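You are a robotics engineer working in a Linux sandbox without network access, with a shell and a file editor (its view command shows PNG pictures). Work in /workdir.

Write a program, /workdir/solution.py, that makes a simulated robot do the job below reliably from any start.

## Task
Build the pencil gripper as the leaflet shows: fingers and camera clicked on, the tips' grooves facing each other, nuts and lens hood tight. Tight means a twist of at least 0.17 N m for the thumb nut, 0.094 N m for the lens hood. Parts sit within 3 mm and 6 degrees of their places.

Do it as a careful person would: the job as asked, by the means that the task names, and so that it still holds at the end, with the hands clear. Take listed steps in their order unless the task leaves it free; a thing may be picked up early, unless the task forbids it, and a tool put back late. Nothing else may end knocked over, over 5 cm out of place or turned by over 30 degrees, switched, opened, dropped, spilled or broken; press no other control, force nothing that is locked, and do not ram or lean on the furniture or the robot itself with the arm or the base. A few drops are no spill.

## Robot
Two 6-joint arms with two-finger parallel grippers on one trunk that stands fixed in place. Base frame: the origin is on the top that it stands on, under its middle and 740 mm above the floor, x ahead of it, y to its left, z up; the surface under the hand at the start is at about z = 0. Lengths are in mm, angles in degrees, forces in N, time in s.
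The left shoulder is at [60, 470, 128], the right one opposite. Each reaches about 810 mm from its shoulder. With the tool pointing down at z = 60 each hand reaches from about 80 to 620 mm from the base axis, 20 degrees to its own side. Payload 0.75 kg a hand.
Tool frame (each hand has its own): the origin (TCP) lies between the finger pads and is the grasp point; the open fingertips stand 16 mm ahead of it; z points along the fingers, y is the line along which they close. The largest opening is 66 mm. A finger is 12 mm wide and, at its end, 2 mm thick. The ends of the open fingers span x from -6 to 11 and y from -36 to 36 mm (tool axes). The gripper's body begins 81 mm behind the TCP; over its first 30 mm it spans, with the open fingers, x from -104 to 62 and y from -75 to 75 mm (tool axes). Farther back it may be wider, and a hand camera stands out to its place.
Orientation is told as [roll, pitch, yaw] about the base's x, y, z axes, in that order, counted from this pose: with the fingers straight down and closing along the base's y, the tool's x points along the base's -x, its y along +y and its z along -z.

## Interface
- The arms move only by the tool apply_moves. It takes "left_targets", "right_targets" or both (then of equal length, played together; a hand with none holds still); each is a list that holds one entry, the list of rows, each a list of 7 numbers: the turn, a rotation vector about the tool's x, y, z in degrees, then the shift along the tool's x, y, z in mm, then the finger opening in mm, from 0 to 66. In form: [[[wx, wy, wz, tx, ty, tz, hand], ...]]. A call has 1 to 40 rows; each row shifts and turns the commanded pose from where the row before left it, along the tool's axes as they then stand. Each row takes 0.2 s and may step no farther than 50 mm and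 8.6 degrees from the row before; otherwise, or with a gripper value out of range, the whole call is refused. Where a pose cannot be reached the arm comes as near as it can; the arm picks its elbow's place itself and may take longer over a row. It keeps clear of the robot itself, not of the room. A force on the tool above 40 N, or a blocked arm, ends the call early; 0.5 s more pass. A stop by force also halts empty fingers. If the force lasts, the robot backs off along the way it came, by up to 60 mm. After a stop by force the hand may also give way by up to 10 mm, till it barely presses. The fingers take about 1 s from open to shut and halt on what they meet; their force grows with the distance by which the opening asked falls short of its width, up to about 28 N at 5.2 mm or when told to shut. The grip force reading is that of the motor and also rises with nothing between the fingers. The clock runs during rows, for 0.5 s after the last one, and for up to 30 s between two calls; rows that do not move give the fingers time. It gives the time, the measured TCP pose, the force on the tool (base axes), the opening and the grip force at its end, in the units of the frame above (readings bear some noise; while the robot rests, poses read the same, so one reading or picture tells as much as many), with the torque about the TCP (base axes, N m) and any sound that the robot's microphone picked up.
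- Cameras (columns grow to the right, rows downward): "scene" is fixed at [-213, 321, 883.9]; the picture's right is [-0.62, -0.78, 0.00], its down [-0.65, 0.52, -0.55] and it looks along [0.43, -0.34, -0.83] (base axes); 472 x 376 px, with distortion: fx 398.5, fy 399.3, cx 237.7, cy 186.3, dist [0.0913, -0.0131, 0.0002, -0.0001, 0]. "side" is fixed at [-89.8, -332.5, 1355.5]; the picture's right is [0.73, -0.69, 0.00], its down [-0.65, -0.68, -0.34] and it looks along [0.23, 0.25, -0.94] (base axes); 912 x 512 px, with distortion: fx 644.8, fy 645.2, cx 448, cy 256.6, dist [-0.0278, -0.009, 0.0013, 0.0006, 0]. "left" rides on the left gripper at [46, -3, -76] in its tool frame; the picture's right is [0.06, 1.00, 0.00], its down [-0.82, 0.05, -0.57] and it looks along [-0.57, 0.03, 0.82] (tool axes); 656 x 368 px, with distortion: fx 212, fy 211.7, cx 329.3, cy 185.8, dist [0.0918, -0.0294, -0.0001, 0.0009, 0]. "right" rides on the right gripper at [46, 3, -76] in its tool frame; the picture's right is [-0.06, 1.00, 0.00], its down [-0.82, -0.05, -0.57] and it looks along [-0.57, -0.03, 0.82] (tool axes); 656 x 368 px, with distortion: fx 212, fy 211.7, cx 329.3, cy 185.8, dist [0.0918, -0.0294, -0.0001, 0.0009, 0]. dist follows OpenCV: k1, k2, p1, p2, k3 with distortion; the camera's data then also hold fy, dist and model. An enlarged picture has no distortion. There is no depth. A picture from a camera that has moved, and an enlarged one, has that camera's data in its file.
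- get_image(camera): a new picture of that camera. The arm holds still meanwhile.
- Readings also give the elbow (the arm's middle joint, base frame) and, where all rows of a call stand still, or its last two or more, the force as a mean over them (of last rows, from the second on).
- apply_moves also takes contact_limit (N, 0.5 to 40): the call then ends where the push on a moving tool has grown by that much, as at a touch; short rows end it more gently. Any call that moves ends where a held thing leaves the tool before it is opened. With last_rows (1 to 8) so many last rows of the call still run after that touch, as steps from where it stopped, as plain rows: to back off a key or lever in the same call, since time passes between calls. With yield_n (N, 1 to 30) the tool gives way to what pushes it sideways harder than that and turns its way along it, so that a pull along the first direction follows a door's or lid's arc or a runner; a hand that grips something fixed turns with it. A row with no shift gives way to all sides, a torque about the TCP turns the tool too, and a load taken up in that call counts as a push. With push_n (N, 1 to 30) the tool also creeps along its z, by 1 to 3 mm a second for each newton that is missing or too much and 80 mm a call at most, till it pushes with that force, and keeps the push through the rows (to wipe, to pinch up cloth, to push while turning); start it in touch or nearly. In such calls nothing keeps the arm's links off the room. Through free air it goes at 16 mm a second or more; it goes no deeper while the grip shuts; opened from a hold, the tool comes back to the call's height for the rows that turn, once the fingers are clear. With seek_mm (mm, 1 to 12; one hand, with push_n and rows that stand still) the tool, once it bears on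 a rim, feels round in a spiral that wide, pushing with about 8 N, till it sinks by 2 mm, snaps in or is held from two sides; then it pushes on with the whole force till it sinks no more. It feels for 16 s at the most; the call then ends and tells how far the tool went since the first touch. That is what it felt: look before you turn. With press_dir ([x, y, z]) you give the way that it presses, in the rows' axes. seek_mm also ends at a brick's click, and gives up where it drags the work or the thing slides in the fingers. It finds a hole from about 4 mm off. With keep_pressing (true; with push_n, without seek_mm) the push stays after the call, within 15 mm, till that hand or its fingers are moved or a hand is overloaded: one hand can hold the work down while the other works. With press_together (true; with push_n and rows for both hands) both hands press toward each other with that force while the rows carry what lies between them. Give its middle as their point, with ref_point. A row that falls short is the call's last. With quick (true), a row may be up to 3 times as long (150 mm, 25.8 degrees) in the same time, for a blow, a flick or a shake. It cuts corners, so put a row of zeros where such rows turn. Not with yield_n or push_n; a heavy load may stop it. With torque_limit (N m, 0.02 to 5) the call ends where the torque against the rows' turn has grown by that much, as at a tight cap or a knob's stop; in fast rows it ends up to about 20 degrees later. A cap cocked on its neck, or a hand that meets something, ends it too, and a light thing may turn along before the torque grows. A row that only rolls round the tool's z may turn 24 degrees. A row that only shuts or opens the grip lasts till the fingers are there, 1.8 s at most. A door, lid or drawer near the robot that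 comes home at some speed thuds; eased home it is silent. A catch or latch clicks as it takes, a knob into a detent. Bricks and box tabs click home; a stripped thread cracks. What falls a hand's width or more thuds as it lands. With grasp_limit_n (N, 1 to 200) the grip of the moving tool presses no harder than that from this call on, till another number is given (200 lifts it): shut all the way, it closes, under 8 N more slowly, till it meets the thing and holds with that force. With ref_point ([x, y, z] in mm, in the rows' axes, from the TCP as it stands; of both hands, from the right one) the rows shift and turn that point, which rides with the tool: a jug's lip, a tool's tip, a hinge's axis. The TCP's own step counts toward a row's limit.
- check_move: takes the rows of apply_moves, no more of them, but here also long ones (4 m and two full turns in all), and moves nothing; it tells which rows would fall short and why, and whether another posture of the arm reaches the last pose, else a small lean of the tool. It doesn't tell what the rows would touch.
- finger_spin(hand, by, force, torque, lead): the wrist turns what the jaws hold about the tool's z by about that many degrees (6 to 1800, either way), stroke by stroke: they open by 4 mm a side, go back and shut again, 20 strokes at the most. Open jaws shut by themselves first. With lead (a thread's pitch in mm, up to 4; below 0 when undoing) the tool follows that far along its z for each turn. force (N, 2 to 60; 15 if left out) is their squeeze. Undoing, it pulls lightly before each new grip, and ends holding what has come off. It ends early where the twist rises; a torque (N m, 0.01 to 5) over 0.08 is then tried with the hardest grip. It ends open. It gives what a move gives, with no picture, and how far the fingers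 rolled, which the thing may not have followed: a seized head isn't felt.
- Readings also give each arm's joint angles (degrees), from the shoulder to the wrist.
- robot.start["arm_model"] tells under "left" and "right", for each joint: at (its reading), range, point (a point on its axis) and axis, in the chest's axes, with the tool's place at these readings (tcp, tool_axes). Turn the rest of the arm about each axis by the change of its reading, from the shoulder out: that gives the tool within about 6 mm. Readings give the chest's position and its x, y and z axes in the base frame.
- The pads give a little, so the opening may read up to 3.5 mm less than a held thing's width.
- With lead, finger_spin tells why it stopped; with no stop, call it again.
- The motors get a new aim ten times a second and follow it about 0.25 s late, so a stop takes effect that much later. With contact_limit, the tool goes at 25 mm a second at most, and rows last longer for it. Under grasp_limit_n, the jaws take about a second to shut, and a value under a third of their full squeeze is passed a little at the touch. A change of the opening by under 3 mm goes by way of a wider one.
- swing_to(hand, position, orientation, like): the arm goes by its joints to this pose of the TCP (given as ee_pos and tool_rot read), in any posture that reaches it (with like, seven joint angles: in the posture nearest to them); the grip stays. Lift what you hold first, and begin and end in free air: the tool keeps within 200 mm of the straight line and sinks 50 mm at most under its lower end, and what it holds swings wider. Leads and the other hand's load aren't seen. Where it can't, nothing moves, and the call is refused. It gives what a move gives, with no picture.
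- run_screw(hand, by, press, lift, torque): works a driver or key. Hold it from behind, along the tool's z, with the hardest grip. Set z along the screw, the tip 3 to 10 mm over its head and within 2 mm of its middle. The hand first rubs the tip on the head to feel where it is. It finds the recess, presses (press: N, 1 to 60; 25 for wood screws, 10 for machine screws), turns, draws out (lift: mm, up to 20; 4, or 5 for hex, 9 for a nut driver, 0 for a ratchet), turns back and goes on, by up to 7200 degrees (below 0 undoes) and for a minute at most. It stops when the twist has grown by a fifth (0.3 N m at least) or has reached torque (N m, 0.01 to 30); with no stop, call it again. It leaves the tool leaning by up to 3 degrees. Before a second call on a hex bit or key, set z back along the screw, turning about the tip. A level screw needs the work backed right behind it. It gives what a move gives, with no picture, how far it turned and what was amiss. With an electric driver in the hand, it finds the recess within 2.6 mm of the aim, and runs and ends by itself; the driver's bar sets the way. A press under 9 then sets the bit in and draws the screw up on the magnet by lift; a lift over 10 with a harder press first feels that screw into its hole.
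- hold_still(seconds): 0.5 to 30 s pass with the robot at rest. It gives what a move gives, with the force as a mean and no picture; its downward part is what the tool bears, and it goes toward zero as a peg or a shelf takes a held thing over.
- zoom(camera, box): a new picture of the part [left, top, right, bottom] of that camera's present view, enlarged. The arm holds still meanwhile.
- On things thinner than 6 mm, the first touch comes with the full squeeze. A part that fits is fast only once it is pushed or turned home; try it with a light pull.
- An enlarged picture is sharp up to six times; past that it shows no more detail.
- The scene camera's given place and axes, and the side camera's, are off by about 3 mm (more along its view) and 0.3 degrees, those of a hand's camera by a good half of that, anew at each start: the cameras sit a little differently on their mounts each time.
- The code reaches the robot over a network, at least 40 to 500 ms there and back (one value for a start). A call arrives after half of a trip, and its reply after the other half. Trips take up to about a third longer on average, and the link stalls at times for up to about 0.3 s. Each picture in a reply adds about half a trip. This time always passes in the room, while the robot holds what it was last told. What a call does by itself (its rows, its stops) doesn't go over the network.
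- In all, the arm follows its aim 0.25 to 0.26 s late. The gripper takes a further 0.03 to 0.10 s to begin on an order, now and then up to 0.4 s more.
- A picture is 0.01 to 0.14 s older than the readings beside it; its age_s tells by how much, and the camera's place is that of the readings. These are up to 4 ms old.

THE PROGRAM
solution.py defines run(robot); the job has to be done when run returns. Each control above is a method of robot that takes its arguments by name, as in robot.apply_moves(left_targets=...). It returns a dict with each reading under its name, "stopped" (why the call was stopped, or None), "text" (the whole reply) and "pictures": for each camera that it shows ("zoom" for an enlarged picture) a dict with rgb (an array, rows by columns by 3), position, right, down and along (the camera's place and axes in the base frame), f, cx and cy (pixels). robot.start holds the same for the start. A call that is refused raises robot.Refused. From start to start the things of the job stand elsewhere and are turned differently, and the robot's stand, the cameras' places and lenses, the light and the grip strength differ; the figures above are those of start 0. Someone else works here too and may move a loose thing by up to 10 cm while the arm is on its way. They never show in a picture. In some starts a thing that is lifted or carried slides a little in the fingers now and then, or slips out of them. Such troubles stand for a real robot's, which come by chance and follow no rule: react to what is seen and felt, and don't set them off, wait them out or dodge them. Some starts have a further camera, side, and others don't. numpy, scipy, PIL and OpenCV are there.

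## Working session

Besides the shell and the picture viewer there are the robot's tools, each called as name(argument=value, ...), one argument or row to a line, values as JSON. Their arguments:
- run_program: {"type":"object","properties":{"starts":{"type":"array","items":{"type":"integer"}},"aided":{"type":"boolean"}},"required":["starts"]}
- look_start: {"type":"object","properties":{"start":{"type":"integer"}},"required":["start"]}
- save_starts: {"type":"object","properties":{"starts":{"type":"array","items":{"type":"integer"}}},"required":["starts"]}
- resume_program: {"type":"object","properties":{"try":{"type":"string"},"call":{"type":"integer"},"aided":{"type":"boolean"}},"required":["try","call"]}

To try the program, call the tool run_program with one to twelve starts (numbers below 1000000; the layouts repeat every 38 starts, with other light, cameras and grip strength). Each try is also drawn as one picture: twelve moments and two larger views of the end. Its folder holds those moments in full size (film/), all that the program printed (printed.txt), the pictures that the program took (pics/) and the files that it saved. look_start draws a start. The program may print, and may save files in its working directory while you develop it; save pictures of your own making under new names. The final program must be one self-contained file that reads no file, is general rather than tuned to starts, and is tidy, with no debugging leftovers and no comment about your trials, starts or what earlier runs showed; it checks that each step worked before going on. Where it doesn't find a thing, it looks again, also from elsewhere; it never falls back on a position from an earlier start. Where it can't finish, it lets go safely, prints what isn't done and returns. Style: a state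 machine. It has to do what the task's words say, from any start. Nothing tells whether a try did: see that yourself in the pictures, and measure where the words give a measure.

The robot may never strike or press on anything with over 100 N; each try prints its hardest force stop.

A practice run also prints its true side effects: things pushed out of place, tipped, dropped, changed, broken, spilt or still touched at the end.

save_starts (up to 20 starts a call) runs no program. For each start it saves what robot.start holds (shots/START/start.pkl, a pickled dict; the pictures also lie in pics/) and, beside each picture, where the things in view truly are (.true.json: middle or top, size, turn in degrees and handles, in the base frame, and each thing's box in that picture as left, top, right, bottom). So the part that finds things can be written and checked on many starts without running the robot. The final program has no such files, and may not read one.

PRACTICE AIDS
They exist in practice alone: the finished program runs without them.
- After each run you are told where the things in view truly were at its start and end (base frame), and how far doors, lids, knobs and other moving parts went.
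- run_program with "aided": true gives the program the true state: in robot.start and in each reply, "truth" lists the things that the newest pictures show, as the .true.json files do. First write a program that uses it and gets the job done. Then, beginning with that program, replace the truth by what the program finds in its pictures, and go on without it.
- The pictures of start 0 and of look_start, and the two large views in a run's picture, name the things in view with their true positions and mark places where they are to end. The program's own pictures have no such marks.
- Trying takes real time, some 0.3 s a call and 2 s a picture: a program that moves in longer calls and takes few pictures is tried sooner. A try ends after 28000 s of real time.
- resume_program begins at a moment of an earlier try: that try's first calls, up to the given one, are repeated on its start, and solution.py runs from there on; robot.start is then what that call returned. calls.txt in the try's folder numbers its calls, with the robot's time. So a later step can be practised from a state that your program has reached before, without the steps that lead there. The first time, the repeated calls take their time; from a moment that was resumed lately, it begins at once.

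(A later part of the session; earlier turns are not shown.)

```bash
cd /workdir && cp -r dev dev_025 2>/dev/null; ls; ls dev | head -80; wc -l dev/p_*.py
```

```text
dev
dev_023
dev_024
dev_025
pics
runs
shots
solution.py
start0
an_reach.py
an_reach2.py
anf.py
anf2.py
anlag.py
anq.py
anst.py
armfit.py
armfit2.py
ba.py
build.py
cstat.py
ed.py
fake.py
fing.py
fixp.py
gba.pkl
gba.py
gba2.pkl
gba_old.pkl
init_fit.py
lagbias.py
layouts
ld.py
leaf_00.png
leaf_01.png
leaf_10.png
leaf_11.png
leaf_20.png
leaf_21.png
leaflet.png
lib0.py
loose.py
m.py
mdl.py
mkviews.py
mont.py
mont2.py
old_job.txt
ortho.py
ov.py
p_arm.py
p_find.py
p_frames.py
p_geom.py
p_job.py
p_parts.py
p_plan.py
p_sight.py
par_base.pkl
par_bearing.pkl
par_board.pkl
par_camera.pkl
par_cover.pkl
par_finger.pkl
par_guide.pkl
par_hood.pkl
par_jaw.pkl
par_motor.pkl
par_nut.pkl
par_pinion.pkl
par_post.pkl
par_ring.pkl
par_shell.pkl
par_tip.pkl
pixo.py
reachB.pkl
reinit.py
rel.pkl
replay.py
show.py
st.py
stitch.py
tfind.py
tjob.py
tmiss.py
top.py
tplan.py
tr.py
u.py
   270 dev/p_arm.py
   262 dev/p_find.py
    66 dev/p_frames.py
   407 dev/p_geom.py
   644 dev/p_job.py
   188 dev/p_parts.py
   287 dev/p_plan.py
   274 dev/p_sight.py
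  2398 total
```

```bash
cd /workdir/dev && cat p_arm.py
```

```text
from p_frames import *

# ---------------------------------------------------------------- arms

ELBOW, FOREARM, HAND = np.array([59.55, 0, 300]), 300.0, 199.85
UPPER, CRANK = norm(ELBOW), np.arctan2(ELBOW[0], ELBOW[2])
JOINT_RANGE = np.array([[-170, -100, 12, -170, 14, -171], [170, 68, 172, 170, 123, 171]])
JOINT_LAG = np.array([[-0.15, -2.2, -0.7, -0.3, -0.35, -0.25], [0.15, -0.2, 0.15, 0.3, 0.3, 0.25]])
LAG_RANGE = np.array([0.15, 0.9, 0.6, 0.25, 0.3, 0.25])
JOINT_SCATTER = np.array([0.08, 0.17, 0.25, 0.15, 0.15, 0.15])
WIDEST = 66.0


def linkage(sign, joints):
    """The tool's pose from the shoulder, and the twist of each joint."""
    q = np.asarray(joints) * DEG
    waist = rot((0, 0, sign * q[0]))
    elbow, forearm = waist @ rot((0, q[1], 0)) @ ELBOW, waist @ rot((0, q[1] + q[2], 0))
    wrist, rolled = elbow + FOREARM * forearm[:, 2], forearm @ rot((0, 0, sign * q[3]))
    tool = rolled @ rot((0, q[4], 0)) @ rot((0, 0, sign * q[5]))
    axes = np.array([(0, 0, sign), waist[:, 1], waist[:, 1], sign * forearm[:, 2], rolled[:, 1], sign * tool[:, 2]])
    points = np.array([np.zeros(3), np.zeros(3), elbow, wrist, wrist, wrist])
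    return pose(wrist + HAND * tool[:, 2], tool), np.c_[np.cross(points, axes), axes].T


def solve_joints(sign, T):
    """The joints that bring the tool from the shoulder to a pose, or to each of many; NaN beyond the arm's length."""
    wrist = T[..., :3, 3] - HAND * T[..., :3, 2]
    span, bearing = norm(wrist), np.arctan2(wrist[..., 1], wrist[..., 0])
    span = np.where((span > 20) & (span < UPPER + FOREARM), span, np.nan)
    lift = np.arctan2(norm(wrist[..., :2]), wrist[..., 2]) - np.arccos((UPPER ** 2 + span ** 2 - FOREARM ** 2) / (2 * UPPER * span))
    bend = np.arccos((span ** 2 - UPPER ** 2 - FOREARM ** 2) / (2 * UPPER * FOREARM))
    (cb, cp), (sb, sp) = np.cos([bearing, lift + bend]), np.sin([bearing, lift + bend])
    forearm = np.array([(cb * cp, sb * cp, -sp), (-sb, cb, 0 * cb), (cb * sp, sb * sp, cp)])
    M = np.einsum('ij...,...jk->ik...', forearm, T[..., :3, :3])
    return np.stack([sign * bearing, lift - CRANK, bend + CRANK, sign * np.arctan2(M[1, 2], M[0, 2]),
                     np.arccos(np.clip(M[2, 2], -1, 1)), sign * np.arctan2(M[2, 1], -M[2, 0])], -1) / DEG


class Links(Frame):
    """The tool from the shoulder. Its errors are the offsets of the joints' readings."""

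    def __init__(self, estimate, parent, sign):
        self.sign, self.read, self.offsets = sign, np.zeros(6), np.zeros(6)
        super().__init__(estimate, parent, np.eye(4), np.diag(np.array([1.2, 1.0, 1.0, 2.0, 2.0, 4.0]) * DEG) ** 2)

    def own_motion(self):
        return adjoint(self.parent.pose()) @ self.twists

    def correct(self, twist):
        self.offsets = self.offsets + twist / DEG
        self.local, self.twists = linkage(self.sign, self.read + self.offsets)


class Arm:
    """Moves one arm to true poses, making up for the errors of its readings and the friction of its joints."""

    def __init__(self, link, estimate, side):
        self.link, self.estimate, self.side = link, estimate, side
        self.sign = 1 if side == 'right' else -1
        self.shoulder = at(60, -470 * self.sign, 128.2)
        self.stand = Frame(estimate, None, self.shoulder, spread(2.5, 0.35))
        self.links = Links(estimate, self.stand, self.sign)
        self.tool = Frame(estimate, self.links, np.eye(4), spread(0.25, 0.07))
        self.lag, self.opening = JOINT_LAG.copy(), WIDEST
        self.update(link.robot.start)
        self.command = self.read_pose(self.joints + self.lag.mean(0))
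        mount = inv(self.read_pose(self.joints)) @ Picture(link.robot.start['pictures'][side]).read
        self.mount, self.camera = mount, Frame(estimate, self.tool, mount, spread([1.3, 1.3, 2.5], 0.15))
        self.last_look, self.unsure = self.tool.pose(), True

    def read_pose(self, joints):
        return self.shoulder @ linkage(self.sign, joints)[0]

    def update(self, reply):
        """Takes the readings; the pose read sharpens the rounded joint angles."""
        q = np.delete(reply[self.side + '_joint angles'], 2)
        turn = Rotation.from_euler('xyz', reply[self.side + '_tool_rot'], degrees=True).as_matrix()
        T, twists = linkage(self.sign, q)
        scale = 1 / np.r_[[0.1] * 3, [0.05 * DEG] * 3]
        J = scale[:, None] * (adjoint(inv(T)) @ twists) * DEG
        miss = scale * twist_between(self.shoulder @ T, pose(reply[self.side + '_ee_pos'], turn) @ DOWN)
        self.joints = self.links.read = q + np.linalg.solve(J.T @ J + np.eye(6) / 0.035 ** 2, J.T @ miss)
        self.links.correct(np.zeros(6))
        self.width = reply[self.side + '_gripper_width']
        self.force = np.array(reply.get(self.side + '_mean force', reply[self.side + '_contact_force']))
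        self.twist = reply[self.side + '_wrist_torque'][2]

    def age(self):
        """What a look taught about the play of the arm holds only near the pose of that look."""
        moved = twist_between(self.last_look, self.tool.pose())
        kept = np.exp(-norm(moved[:3]) / 150 - norm(moved[3:]) / (60 * DEG))
        slot, cov = self.tool.slot, self.estimate.cov
        self.tool.local = twisted(np.eye(4), kept * twist_between(np.eye(4), self.tool.local))
        cov[slot] *= kept
        cov[:, slot] *= kept
        self.tool.loosen((1 - kept ** 2) * spread(0.25, 0.07))
        self.links.loosen(np.eye(6) * (0.01 * DEG) ** 2)
        self.last_look = self.tool.pose()

    def pose(self):
        return self.tool.pose()

    def solve(self, T):
        return wrap(solve_joints(self.sign, inv(self.stand.local) @ T @ inv(self.tool.local)) - self.links.offsets)

    def joints_for(self, T):
        q = self.solve(T)
        return q if (q > JOINT_RANGE[0]).all() and (q < JOINT_RANGE[1]).all() else None

    def pose_at(self, joints):
        return self.stand.local @ linkage(self.sign, joints + self.links.offsets)[0] @ self.tool.local

    def play(self, commands, opening=None, rest=1, **limits):
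        """Commands these joint angles row by row."""
        self.opening = self.opening if opening is None else float(np.clip(opening, 0, WIDEST))
        rows = []
        for q in commands:
            goal = self.read_pose(q)
            whole = twist_between(self.command, goal)
            for left in range(int(max(norm(whole[:3]) / 48, norm(whole[3:]) / (8.3 * DEG))) + 1, 0, -1):
                step = twist_between(self.command, goal) / left
                self.command = twisted(self.command, step)
                rows.append([*map(float, step[3:] / DEG), *map(float, step[:3]), self.opening])
        return self.send(rows, rest, **limits)

    def roll(self, to, pace, **limits):
        """Turns the last joint to this angle, by so many degrees a row; the others keep their command."""
        angle = float(to - self.joints[5]) * self.sign
        count = int(abs(angle) / pace) + 1
        self.command = self.command @ at(yaw=angle)
        return self.send([[0.0, 0.0, angle / count, 0.0, 0.0, 0.0, self.opening]] * count, 1, **limits)

    def send(self, rows, rest, **limits):
        rows = rows + [[0.0] * 6 + [self.opening]] * rest
        for first in range(0, len(rows), 40):
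            reply = self.link.call('apply_moves', **{self.side + '_targets': [rows[first:first + 40]]}, **limits)
            if reply['stopped']:
                self.command, self.unsure = self.read_pose(self.joints), True
                return False
        return True

    def follow(self, path, opening=None, rest=1, free=True, **limits):
        """Leads the joints along the path, each commanded ahead by its lag in the way that it turns.
        In free air it learns the lag of the joints that turn to the end."""
        before, lead, commands = self.joints, self.lag.mean(0), []
        closing = path[-1] - ([before] + path)[max(0, len(path) - 3)]
        for q in path:
            turning = abs(q - before) > 0.04
            lead = np.where(turning, np.where(q > before, self.lag[1], self.lag[0]), lead)
            before = np.where(turning, q, before)
            commands.append(q + lead)
        done = self.play(commands, opening, rest, **limits)
        if done and free and rest:
            self.learn_lag(path[-1], closing * (abs(closing) > 0.3))
        return done

    def learn_lag(self, goal, ways):
        self.lag[(ways > 0).astype(int), range(6)] += 0.35 * np.clip(goal - self.joints, -0.6, 0.6) * (ways != 0)
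        self.lag = np.clip(self.lag, JOINT_LAG - LAG_RANGE, JOINT_LAG + LAG_RANGE)

    def paced(self, leg, pace):
        """Rows along a leg of joint angles, eased at both ends."""
        leg = np.array(leg)
        shifts = norm(np.diff([self.pose_at(q)[:3, 3] for q in leg], axis=0))
        along = np.r_[0, np.cumsum(np.maximum(shifts / pace, abs(np.diff(leg, axis=0)).max(1) / 6) + 1e-9)]
        t = np.linspace(0, 1, int(1.3 * along[-1]) + 2)[1:]
        t = (t - 0.6 * np.sin(2 * np.pi * t) / (2 * np.pi)) * along[-1]
        return list(np.array([np.interp(t, along, column) for column in leg.T]).T)

    def glide(self, legs, pace, **how):
        return self.follow([q for leg in legs for q in self.paced(leg, pace)], **how)

    def move(self, goal, pace, **how):
        """A short, straight move."""
        here = self.pose()
        whole = twist_between(here, goal)
        leg = [self.joints_for(twisted(here, t * whole)) for t in np.linspace(0, 1, int(norm(whole[:3]) / 8) + 2)[1:]]
        if any(q is None for q in leg):
            raise Trouble('a pose is out of reach')
        return self.glide([[self.joints] + leg], pace, **how)

    def nudge(self, steps, free=True):
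        """Turns some joints by these small steps while the others rest."""
        goal = self.joints + steps
        lead = np.where(steps == 0, self.lag.mean(0), np.where(steps > 0, self.lag[1], self.lag[0]))
        done = self.play([goal + lead], rest=2)
        if done and free:
            self.learn_lag(goal, steps)
        return done

    def dip(self, depth):
        """Lowers the tool by the shoulder alone, which keeps it best in line."""
        return self.nudge(np.eye(6)[1] * depth / -self.slopes(self.pose()[:3, 3])[2, 1], free=False)

    def miss(self, goal, point):
        """How far the tool is from the goal at a point of the goal, in the base axes."""
        now = self.pose()
        held = carry(inv(goal), point)
        return np.r_[point - carry(now, held), Rotation.from_matrix(goal[:3, :3] @ now[:3, :3].T).as_rotvec() / DEG]

    def slopes(self, point):
        """How the point and the tool move for a degree of each joint."""
        J = adjoint(pose(-point)) @ self.links.own_motion()
        return np.r_[J[:3] * DEG, J[3:]]

    def offset(self, goal, point, tolerance, above):
        """How far, in tolerances, the tool is from where a dip of above mm would bring it to the goal,
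        and how a degree of each joint changes that."""
        miss, J = self.miss(goal, point), self.slopes(carry(self.pose() @ inv(goal), point))
        after_dip = np.eye(6) - np.outer(J[:, 1] / J[2, 1] * (1, 1, 0, 1, 1, 1), np.eye(6)[2])
        return (after_dip @ miss + (0, 0, above, 0, 0, 0)) / tolerance, after_dip @ J / tolerance[:, None]

    def settle(self, goal, point, tolerance, above=0.0, tries=10, free=True):
        """Nudges as few joints as will do till the tool is within the tolerance (x, y, z, and degrees about them)."""
        for attempt in range(tries):
            miss, J = self.offset(goal, point, np.array(tolerance), above)
            if max(norm(miss[:2]), abs(miss[2:]).max()) < 1 + 0.6 * attempt / tries:
                return attempt
            options = []
            for choice in range(1, 64):
                used = (choice >> np.arange(6)) % 2
                A = J * used
                steps = np.linalg.solve(A.T @ A + 0.05 * np.eye(6), A.T @ miss) * used
                left = miss - A @ steps
                options.append((norm(left[:2]) ** 2 + 0.6 * (left[2:] ** 4).sum() + 0.15 * ((A * JOINT_SCATTER) ** 2).sum(), steps))
            if not self.nudge(min(options, key=lambda option: option[0])[1], free):
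                raise Trouble('a move was stopped')
        return tries

    def grip(self, opening, **limits):
        """Opens or shuts the fingers while the joints rest."""
        self.play([self.joints + self.lag.mean(0)], rest=0)
        return self.play([], opening, rest=3, **limits)

    def reaches(self, T):
        """Whether the robot itself lets the tool go from here to T."""
        step = twist_between(self.command, self.read_pose(self.joints_for(T)))
        reply = self.link.call('check_move', **{self.side + '_targets': [[[*map(float, step[3:] / DEG), *map(float, step[:3]), self.opening]]]})
        return self.side + ' hand would fall short' not in reply

    def resync(self):
        """After a stop or a spin the commanded pose is unknown; a swing in free air sets it anew."""
        T = self.read_pose(self.joints + self.lag.mean(0))
        angles = Rotation.from_matrix((T @ DOWN)[:3, :3]).as_euler('xyz', degrees=True)
        try:
            self.link.call('swing_to', hand=self.side, position=T[:3, 3].tolist(), orientation=angles.tolist(),
                           like=np.insert(self.joints, 2, 0).tolist())
            self.command, self.unsure = T, False
        except self.link.robot.Refused:
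            pass


class Trouble(Exception):
    """A step that went wrong."""


class Link:
    """Passes calls to the robot and its readings to the arms."""

    def __init__(self, robot):
        self.robot, self.arms, self.clicks = robot, [], 0

    def call(self, name, **arguments):
        reply = getattr(self.robot, name)(**arguments)
        for arm in self.arms:
            if arm.side + '_joint angles' in reply:
                arm.update(reply)
        self.clicks += 'snap' in reply['text'] or 'click' in reply['text']
        return reply
```

```bash
cd /workdir/dev && sed -n 1,330p p_job.py
```

```text
from p_plan import *

# ---------------------------------------------------------------- the job

PATIENCE, DOUBTS = 12, 3
ROWS, COLUMNS = (300, 420, 180, 540, 60), (-400, -230, -60, 60, 230, 400)
PITCH_RADIUS = 12.0
SEATED = spread([0.7, 0.7, 1.5], [1.0, 1.0, 1.5])
ASTRAY = [(SAME, spread([3, 3, 6], [5, 5, 10])), (SAME, spread([5, 5, 15], [12, 12, 10]))]


class Job:
    """The state machine. Each state is a method that returns the next one."""

    def __init__(self, robot):
        self.cell = Cell(robot)
        self.base, self.mounted, self.errand = None, {}, None
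        self.begin_step()

    def run(self):
        state = self.survey
        while state is not None:
            try:
                state = state()
            except (Trouble, self.cell.link.robot.Refused) as trouble:
                state = self.recover(trouble)

    # ---- what is known

    def begin_step(self):
        self.troubles, self.failures, self.shunned, self.refuted = 0, 0, [], []
        self.lost, self.last_seen, self.clicks = None, np.array([ROWS[0], 0.0]), self.cell.link.clicks
        self.fastened = self.on_thread = self.suspect = False

    def remaining(self):
        return [step for step in STEPS if step not in self.mounted]

    @property
    def step(self):
        return self.remaining()[0]

    def needed(self, kind):
        return 1 if kind is BASE else sum(step.kind is kind for step in self.remaining())

    def loose(self, kind):
        return [thing for thing in self.cell.lying() if thing.kind is kind]

    def lacking(self, kind):
        return len(self.loose(kind)) < self.needed(kind)

    def wanted(self):
        """The kind that has to be found before the job goes on, if any."""
        return next((kind for kind in (BASE, self.lost, self.step.kind) if kind and self.lacking(kind)), None)

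    def unsure(self):
        return [kind for kind in KINDS if sum(thing.score > SURE for thing in self.loose(kind)) < self.needed(kind)]

    def forget(self, part):
        self.lost, self.last_seen = part.kind, part.middle()[:2]
        self.refuted.append((part.kind, self.last_seen))
        self.cell.things.remove(part)
        part.held = False

    def was_refuted(self, kind, place):
        return sum(other is kind and norm(old - place[:2]) < 15 for other, old in self.refuted) >= DOUBTS

    def prune(self):
        """Keeps the best sightings of each kind, but no poor one that was refuted or lies on the leaflet.
        What lies far from the base is likely to belong to other work."""
        def credit(thing):
            distance = min((norm(thing.middle() - base.middle()) for base in self.loose(BASE)), default=0)
            return thing.score - max(0, distance - 460) / 300

        for kind in KINDS:
            things = sorted(self.loose(kind), key=credit, reverse=True)
            kept = [thing for thing in things if credit(thing) > SURE or credit(thing) > FOUND and (thing.propped or not (
                self.cell.ground.walled(thing.middle()) or self.was_refuted(kind, thing.middle())))]
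            self.cell.things = [thing for thing in self.cell.things if thing not in things or thing in kept[:self.needed(kind)]]

    def seat(self):
        """Where the part of this step belongs, going by how the parts that take it have come to sit."""
        step = self.step
        seat = step.seat
        if step.on is not None:
            mouth = at(*step.lead[:2], step.entry)
            found = self.mounted[STEPS[step.on]].local @ inv(STEPS[step.on].seat) @ seat @ mouth
            seat = at(*found[:2, 3], seat[2, 3] + step.entry, yaw_of(seat if step.kind is PINION else found)) @ inv(mouth)
        if step.kind is JAW:
            pinion = next(part for part in self.mounted.values() if part.kind is PINION).local
            seat = seat @ at(x=(inv(seat) @ pinion)[0, 3] - PITCH_RADIUS * wrap(yaw_of(pinion), 30) * DEG)
        return self.base.pose() @ seat

    def place(self):
        """Where the errand's part is to end."""
        return (self.seat() if self.errand.spot is None else self.errand.spot) @ self.errand.put.turn

    def target(self, height):
        """The tool's pose that has the held part this high over its place."""
        return raised(self.place(), height) @ inv(self.errand.part.local)

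    def height(self):
        lead = self.step.lead
        return carry(self.errand.part.pose(), lead)[2] - carry(self.place(), lead)[2]

    def plan(self, parts, hold=None):
        """Makes the best errand for one of the parts the present one: to its seat if it is its turn, else out of the way."""
        errands = []
        for part in parts:
            planner = Planner(self.cell, self.shunned, part, hold)
            errands.append(planner.to_seat(self.step, self.seat(), 10 * self.suspect) if part.kind is self.step.kind else planner.out_of_the_way())
        errands = sorted(filter(None, errands), key=lambda errand: errand.cost - 20 * errand.part.propped)
        if errands:
            self.errand = errands[0]
        return bool(errands)

    def neighbours(self, parts):
        """The loose parts that may be in the fingers' way to these, the nearest first."""
        points = np.concatenate([carry(part.pose(), lattice(part.kind.low, part.kind.high, 8)) for part in parts])
        gaps = {thing: cdist(thing.corners()[:, :2], points[:, :2]).min()
                for thing in self.cell.lying() if thing not in parts and thing is not self.base and not thing.resting}
        return sorted((thing for thing in gaps if gaps[thing] < 45), key=gaps.get)

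    # ---- getting about

    def travel(self, arm, T, opening=None, room=0.0):
        """Takes the hand through free air to the pose, or as near as the arm's length allows. What it holds is carried low."""
        if arm.unsure:
            arm.resync()
        goal = joints_near(arm, T)
        if goal is None:
            raise Trouble('a pose is out of reach')
        points, gap, slope = [hand_points(arm.width), hand_points(arm.width if opening is None else opening)], 18, 0.2
        for load in (thing for thing in self.cell.things if thing.held and thing.parent is arm.tool):
            points.append(carry(load.local, lattice(load.kind.low, load.kind.high, 8)))
            gap, slope = 14 + 0.12 * load.kind.radius, 0.8
        legs = route(arm, goal, terrain_of(self.cell), np.concatenate(points), gap + room, slope)
        if not (arm.glide(legs, 28, opening=opening, rest=2) if legs else arm.play([], opening, rest=3)):
            raise Trouble('a move was stopped')

    def rise(self, arm, height):
        if not arm.glide([[arm.joints] + upright_leg(arm, arm.pose(), height)], 8):
            raise Trouble('the way up was stopped')

    def park(self, *arms):
        for arm in arms:
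            home = at(380, -440 * arm.sign, 285) @ DOWN
            if norm(arm.pose()[:3, 3] - home[:3, 3]) > 30:
                self.travel(arm, home)

    def clear_for(self, arm):
        self.park(*(other for other in self.cell.arms if other is not arm))

    def watch(self, arm, spot, distance, **how):
        """Brings the arm's camera over the spot, if it can."""
        T = viewpoint(arm, np.array(spot), distance, terrain_of(self.cell), **how)
        if T is not None:
            self.clear_for(arm)
            self.travel(arm, T, WIDEST)
        return T is not None

    def nearest_arm(self, spot):
        return self.cell.arms[int(spot[1] < 0)]

    # ---- finding the parts

    def survey(self):
        """Both hands pass over their sides of the table."""
        cell, views = self.cell, []
        for arm in cell.arms:
            arm.eye.see_fingers()
            self.travel(arm, raised(arm.pose(), max(0, 285 - arm.pose()[2, 3])))
        for arm in cell.arms:
            for x in ROWS:
                if self.watch(arm, (x, -230 * arm.sign, 0), 380, lowest=275):
                    views.append((arm, arm.joints, arm.eye.panorama()))
                    see_again(arm.eye, views[-1][2])
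                    scan(arm.eye, views[-1][2], self.unsure())
        self.prune()
        for arm, joints, picture in views:
            cell.ground.mark(arm.eye, picture, arm.pose_at(joints) @ arm.camera.local @ picture.turn)
        self.prune()
        return self.choose

    def search(self):
        """Looks for what is needed next, however it lies: where it was last seen, on the base, and then all over the table."""
        kind, (x, y) = self.wanted(), self.last_seen
        spots = [(x, y), *(base.middle()[:2] for base in self.loose(BASE)), (x - 110, y), (x + 110, y)]
        spots += sorted(itertools.product((0, *ROWS, 620), COLUMNS), key=lambda spot: norm((spot - self.last_seen) * (1, 0.4)))
        for x, y in spots:
            arm = self.nearest_arm((x, y))
            if self.watch(arm, (x, -arm.sign * np.clip(abs(y), 60, 400), 0), 380, lowest=275):
                picture = arm.eye.panorama()
                moved = [thing for thing in see_again(arm.eye, picture) if thing is not self.base]
                for thing in moved:
                    thing.score = min(thing.score, CLEAR)
                tipped = [kind, *(thing.kind for thing in moved)]
                scan(arm.eye, picture, [each for each in KINDS if each in tipped or self.lacking(each)], tipped)
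                self.prune()
                self.cell.ground.mark(arm.eye, picture, arm.eye.place(picture))
                if self.base and kind in self.unsure():
                    self.look_closer(arm, picture, kind)
                if not self.lacking(kind):
                    return self.choose
        self.troubles, self.refuted, self.lost = self.troubles + PATIENCE // 2, [], None
        raise Trouble(f'the {kind.name} was not found')

    def look_closer(self, arm, picture, kind):
        """Studies the doubtful sightings of the part, and the places where it may be lying on other things."""
        doubtful = [thing for thing in self.loose(kind) if thing.score <= SURE and arm.eye.in_view(picture, thing) > 0]
        self.cell.things = [thing for thing in self.cell.things if thing not in doubtful]
        terrain = terrain_of(self.cell, known_only=True)
        guesses = [(thing.score, thing.pose()) for thing in doubtful]
        guesses += [(each.score, each.T) for each in propped_guesses(arm.eye, picture, kind, terrain)]
        for _, T in sorted(guesses, key=lambda guess: -guess[0]):
            middle = carry(T, kind.centre)
            if (self.lacking(kind) and norm(middle - self.base.middle()) < 520 and not self.was_refuted(kind, middle)
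                    and self.watch(arm, middle, 210) and not study(arm.eye, kind, T, terrain)):
                self.refuted += [(kind, middle[:2])] * DOUBTS

    def calibrate(self):
        """Each hand looks at the base from two sides, which shows how its arm's readings err."""
        base = self.loose(BASE)[0]
        guesses = [(at(yaw=180), on_table(base.pose(), 5, 3))]
        for arm in self.cell.arms[::-1]:
            for yaw, distance in ((0, 240), (90 * arm.sign, 200)):
                if self.watch(arm, carry(base.pose(), (0, 0, 40)), distance, yaw=yaw):
                    picture = arm.eye.aim(base.corners(), 20)
                    if not arm.eye.see(picture, base, fit=arm.eye.refit(picture, base, guesses)):
                        self.forget(base)
                        raise Trouble('the base is not where it seemed to be')
        self.base = base
        return self.choose

    # ---- taking a part

    def choose(self):
        self.errand = None
        if not self.remaining() or self.troubles > PATIENCE:
            return self.finish
        if self.base is None and not self.lacking(BASE):
            return self.calibrate
        if self.wanted():
            return self.search
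        if self.suspect:
            return self.inspect
        parts = self.loose(self.step.kind)
        if self.plan(parts) or any(self.plan([thing]) for thing in self.neighbours(parts)):
            return self.approach
        for part in parts:
            self.forget(part)
        self.troubles += 2
        raise Trouble(f'no way was found to take the {self.step.kind.name} to its seat')

    def approach(self):
        """Looks at the part from close by, till the hand is over the place where it is best taken."""
        for _ in range(4):
            arm, part, aim = self.errand.arm, self.errand.part, self.errand.grasp_pose()
            self.clear_for(arm)
            self.travel(arm, raised(aim, 45), WIDEST)
            if not confirm(arm.eye, part):
                self.forget(part)
                raise Trouble(f'the {part.kind.name} is not where it was')
            if not self.plan([part]):
                break
            if self.errand.arm is arm and nearness(aim, self.errand.grasp_pose()) > 0.4:
                if arm.reaches(self.errand.grasp_pose()):
                    return self.grasp
                break
        self.shunned.append((arm, aim))
        raise Trouble(f'the hand does not get to the {part.kind.name}')

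    def grasp(self):
        errand = self.errand
        arm, part, tool = errand.arm, errand.part, errand.grasp_pose()
        along_pads = unit(np.cross(tool[:3, 1], np.cross((0, 0, 1), tool[:3, 1])))
        down = upright_leg(arm, pose(-5 * along_pads) @ tool, 45, along_pads)[::-1]
        if not (arm.glide([[arm.joints, down[0]]], 8, opening=errand.take.opening, rest=3) and arm.glide([down], 8)):
            raise Trouble(f'the way down to the {part.kind.name} was stopped')
        arm.settle(tool, carry(tool, (0, 0, 16)), (1.0, 1.0, 1.2, 2, 2, 2), tries=6)
        arm.grip(0)
        if not -4.5 < arm.width - errand.hold.width < 1.5:
            self.shunned.append((arm, tool))
            raise Trouble(f'the grip on the {part.kind.name} is not as wide as it should be')
        self.cell.take_up(part, arm, errand.take.turn, errand.hold.tool)
        if part.propped and part.kind is self.step.kind and self.has_entered():
            return self.insert
        self.rise(arm, 22)
        return self.review

    def has_entered(self):
        """Whether the held part is already on its way into its seat, and at the first try; if so the errand ends there."""
        step, errand = self.step, self.errand
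        turn = min(step.kind.turns, key=lambda turn: norm(twist_between(self.seat() @ turn, errand.part.pose())[3:]))
        off = twist_between(self.seat() @ turn, errand.part.pose())
        if step.kind.threaded or self.failures or norm(off[:2]) > 4 or off[2] > step.entry - 3 or norm(off[3:]) > 15 * DEG:
            return False
        errand.spot, errand.put = None, Stance(0, turn, errand.take.opening)
        return True

    def holding(self):
        self.errand.arm.grip(0)
        return self.errand.arm.width > 1.5

    def sight(self, margin):
        """Looks at the held part, which may have slid or swung between the pads."""
        eye, part = self.errand.arm.eye, self.errand.part
        picture = eye.aim(part.corners(), margin)
        part.loosen(in_hand(part, 0.15, 0.4))
        swings = [(about(inv(part.local) @ PADS, pitched(angle)), in_hand(part, 8, 25)) for angle in (0, 60, -60, 120, -120, 180)]
        if not eye.see(picture, part, fit=eye.refit(picture, part, [(SAME, in_hand(part, 4, 10))], swings)):
            raise Trouble(f'the {part.kind.name} is not seen in the hand')
        return picture

    def sight_seat(self, margin):
        """Looks at the held part and at what takes it, which may be free to slide or turn."""
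        eye, picture = self.errand.arm.eye, self.sight(margin)
        steps = [step for step in STEPS if step in self.mounted and step.kind in PLATES][-1:]
        steps += [step for index, step in enumerate(STEPS) if index == self.step.on or self.step.kind is JAW and step.kind is PINION]
        eye.see(picture, self.base, 0.5)
        for step in dict.fromkeys(steps):
            part = self.mounted[step]
            part.loosen(0.1 * step.free)
            eye.see(picture, part, 0.5, eye.refit(picture, part, [], [(SAME, 3 * step.free + SEATED)]))

    def has_slid(self):
        slid = twist_between(self.errand.hold.tool, inv(self.errand.part.local))
        return norm(slid[:3]) > 3 or norm(slid[3:]) > 4 * DEG

    def review(self):
        self.sight(15)
```

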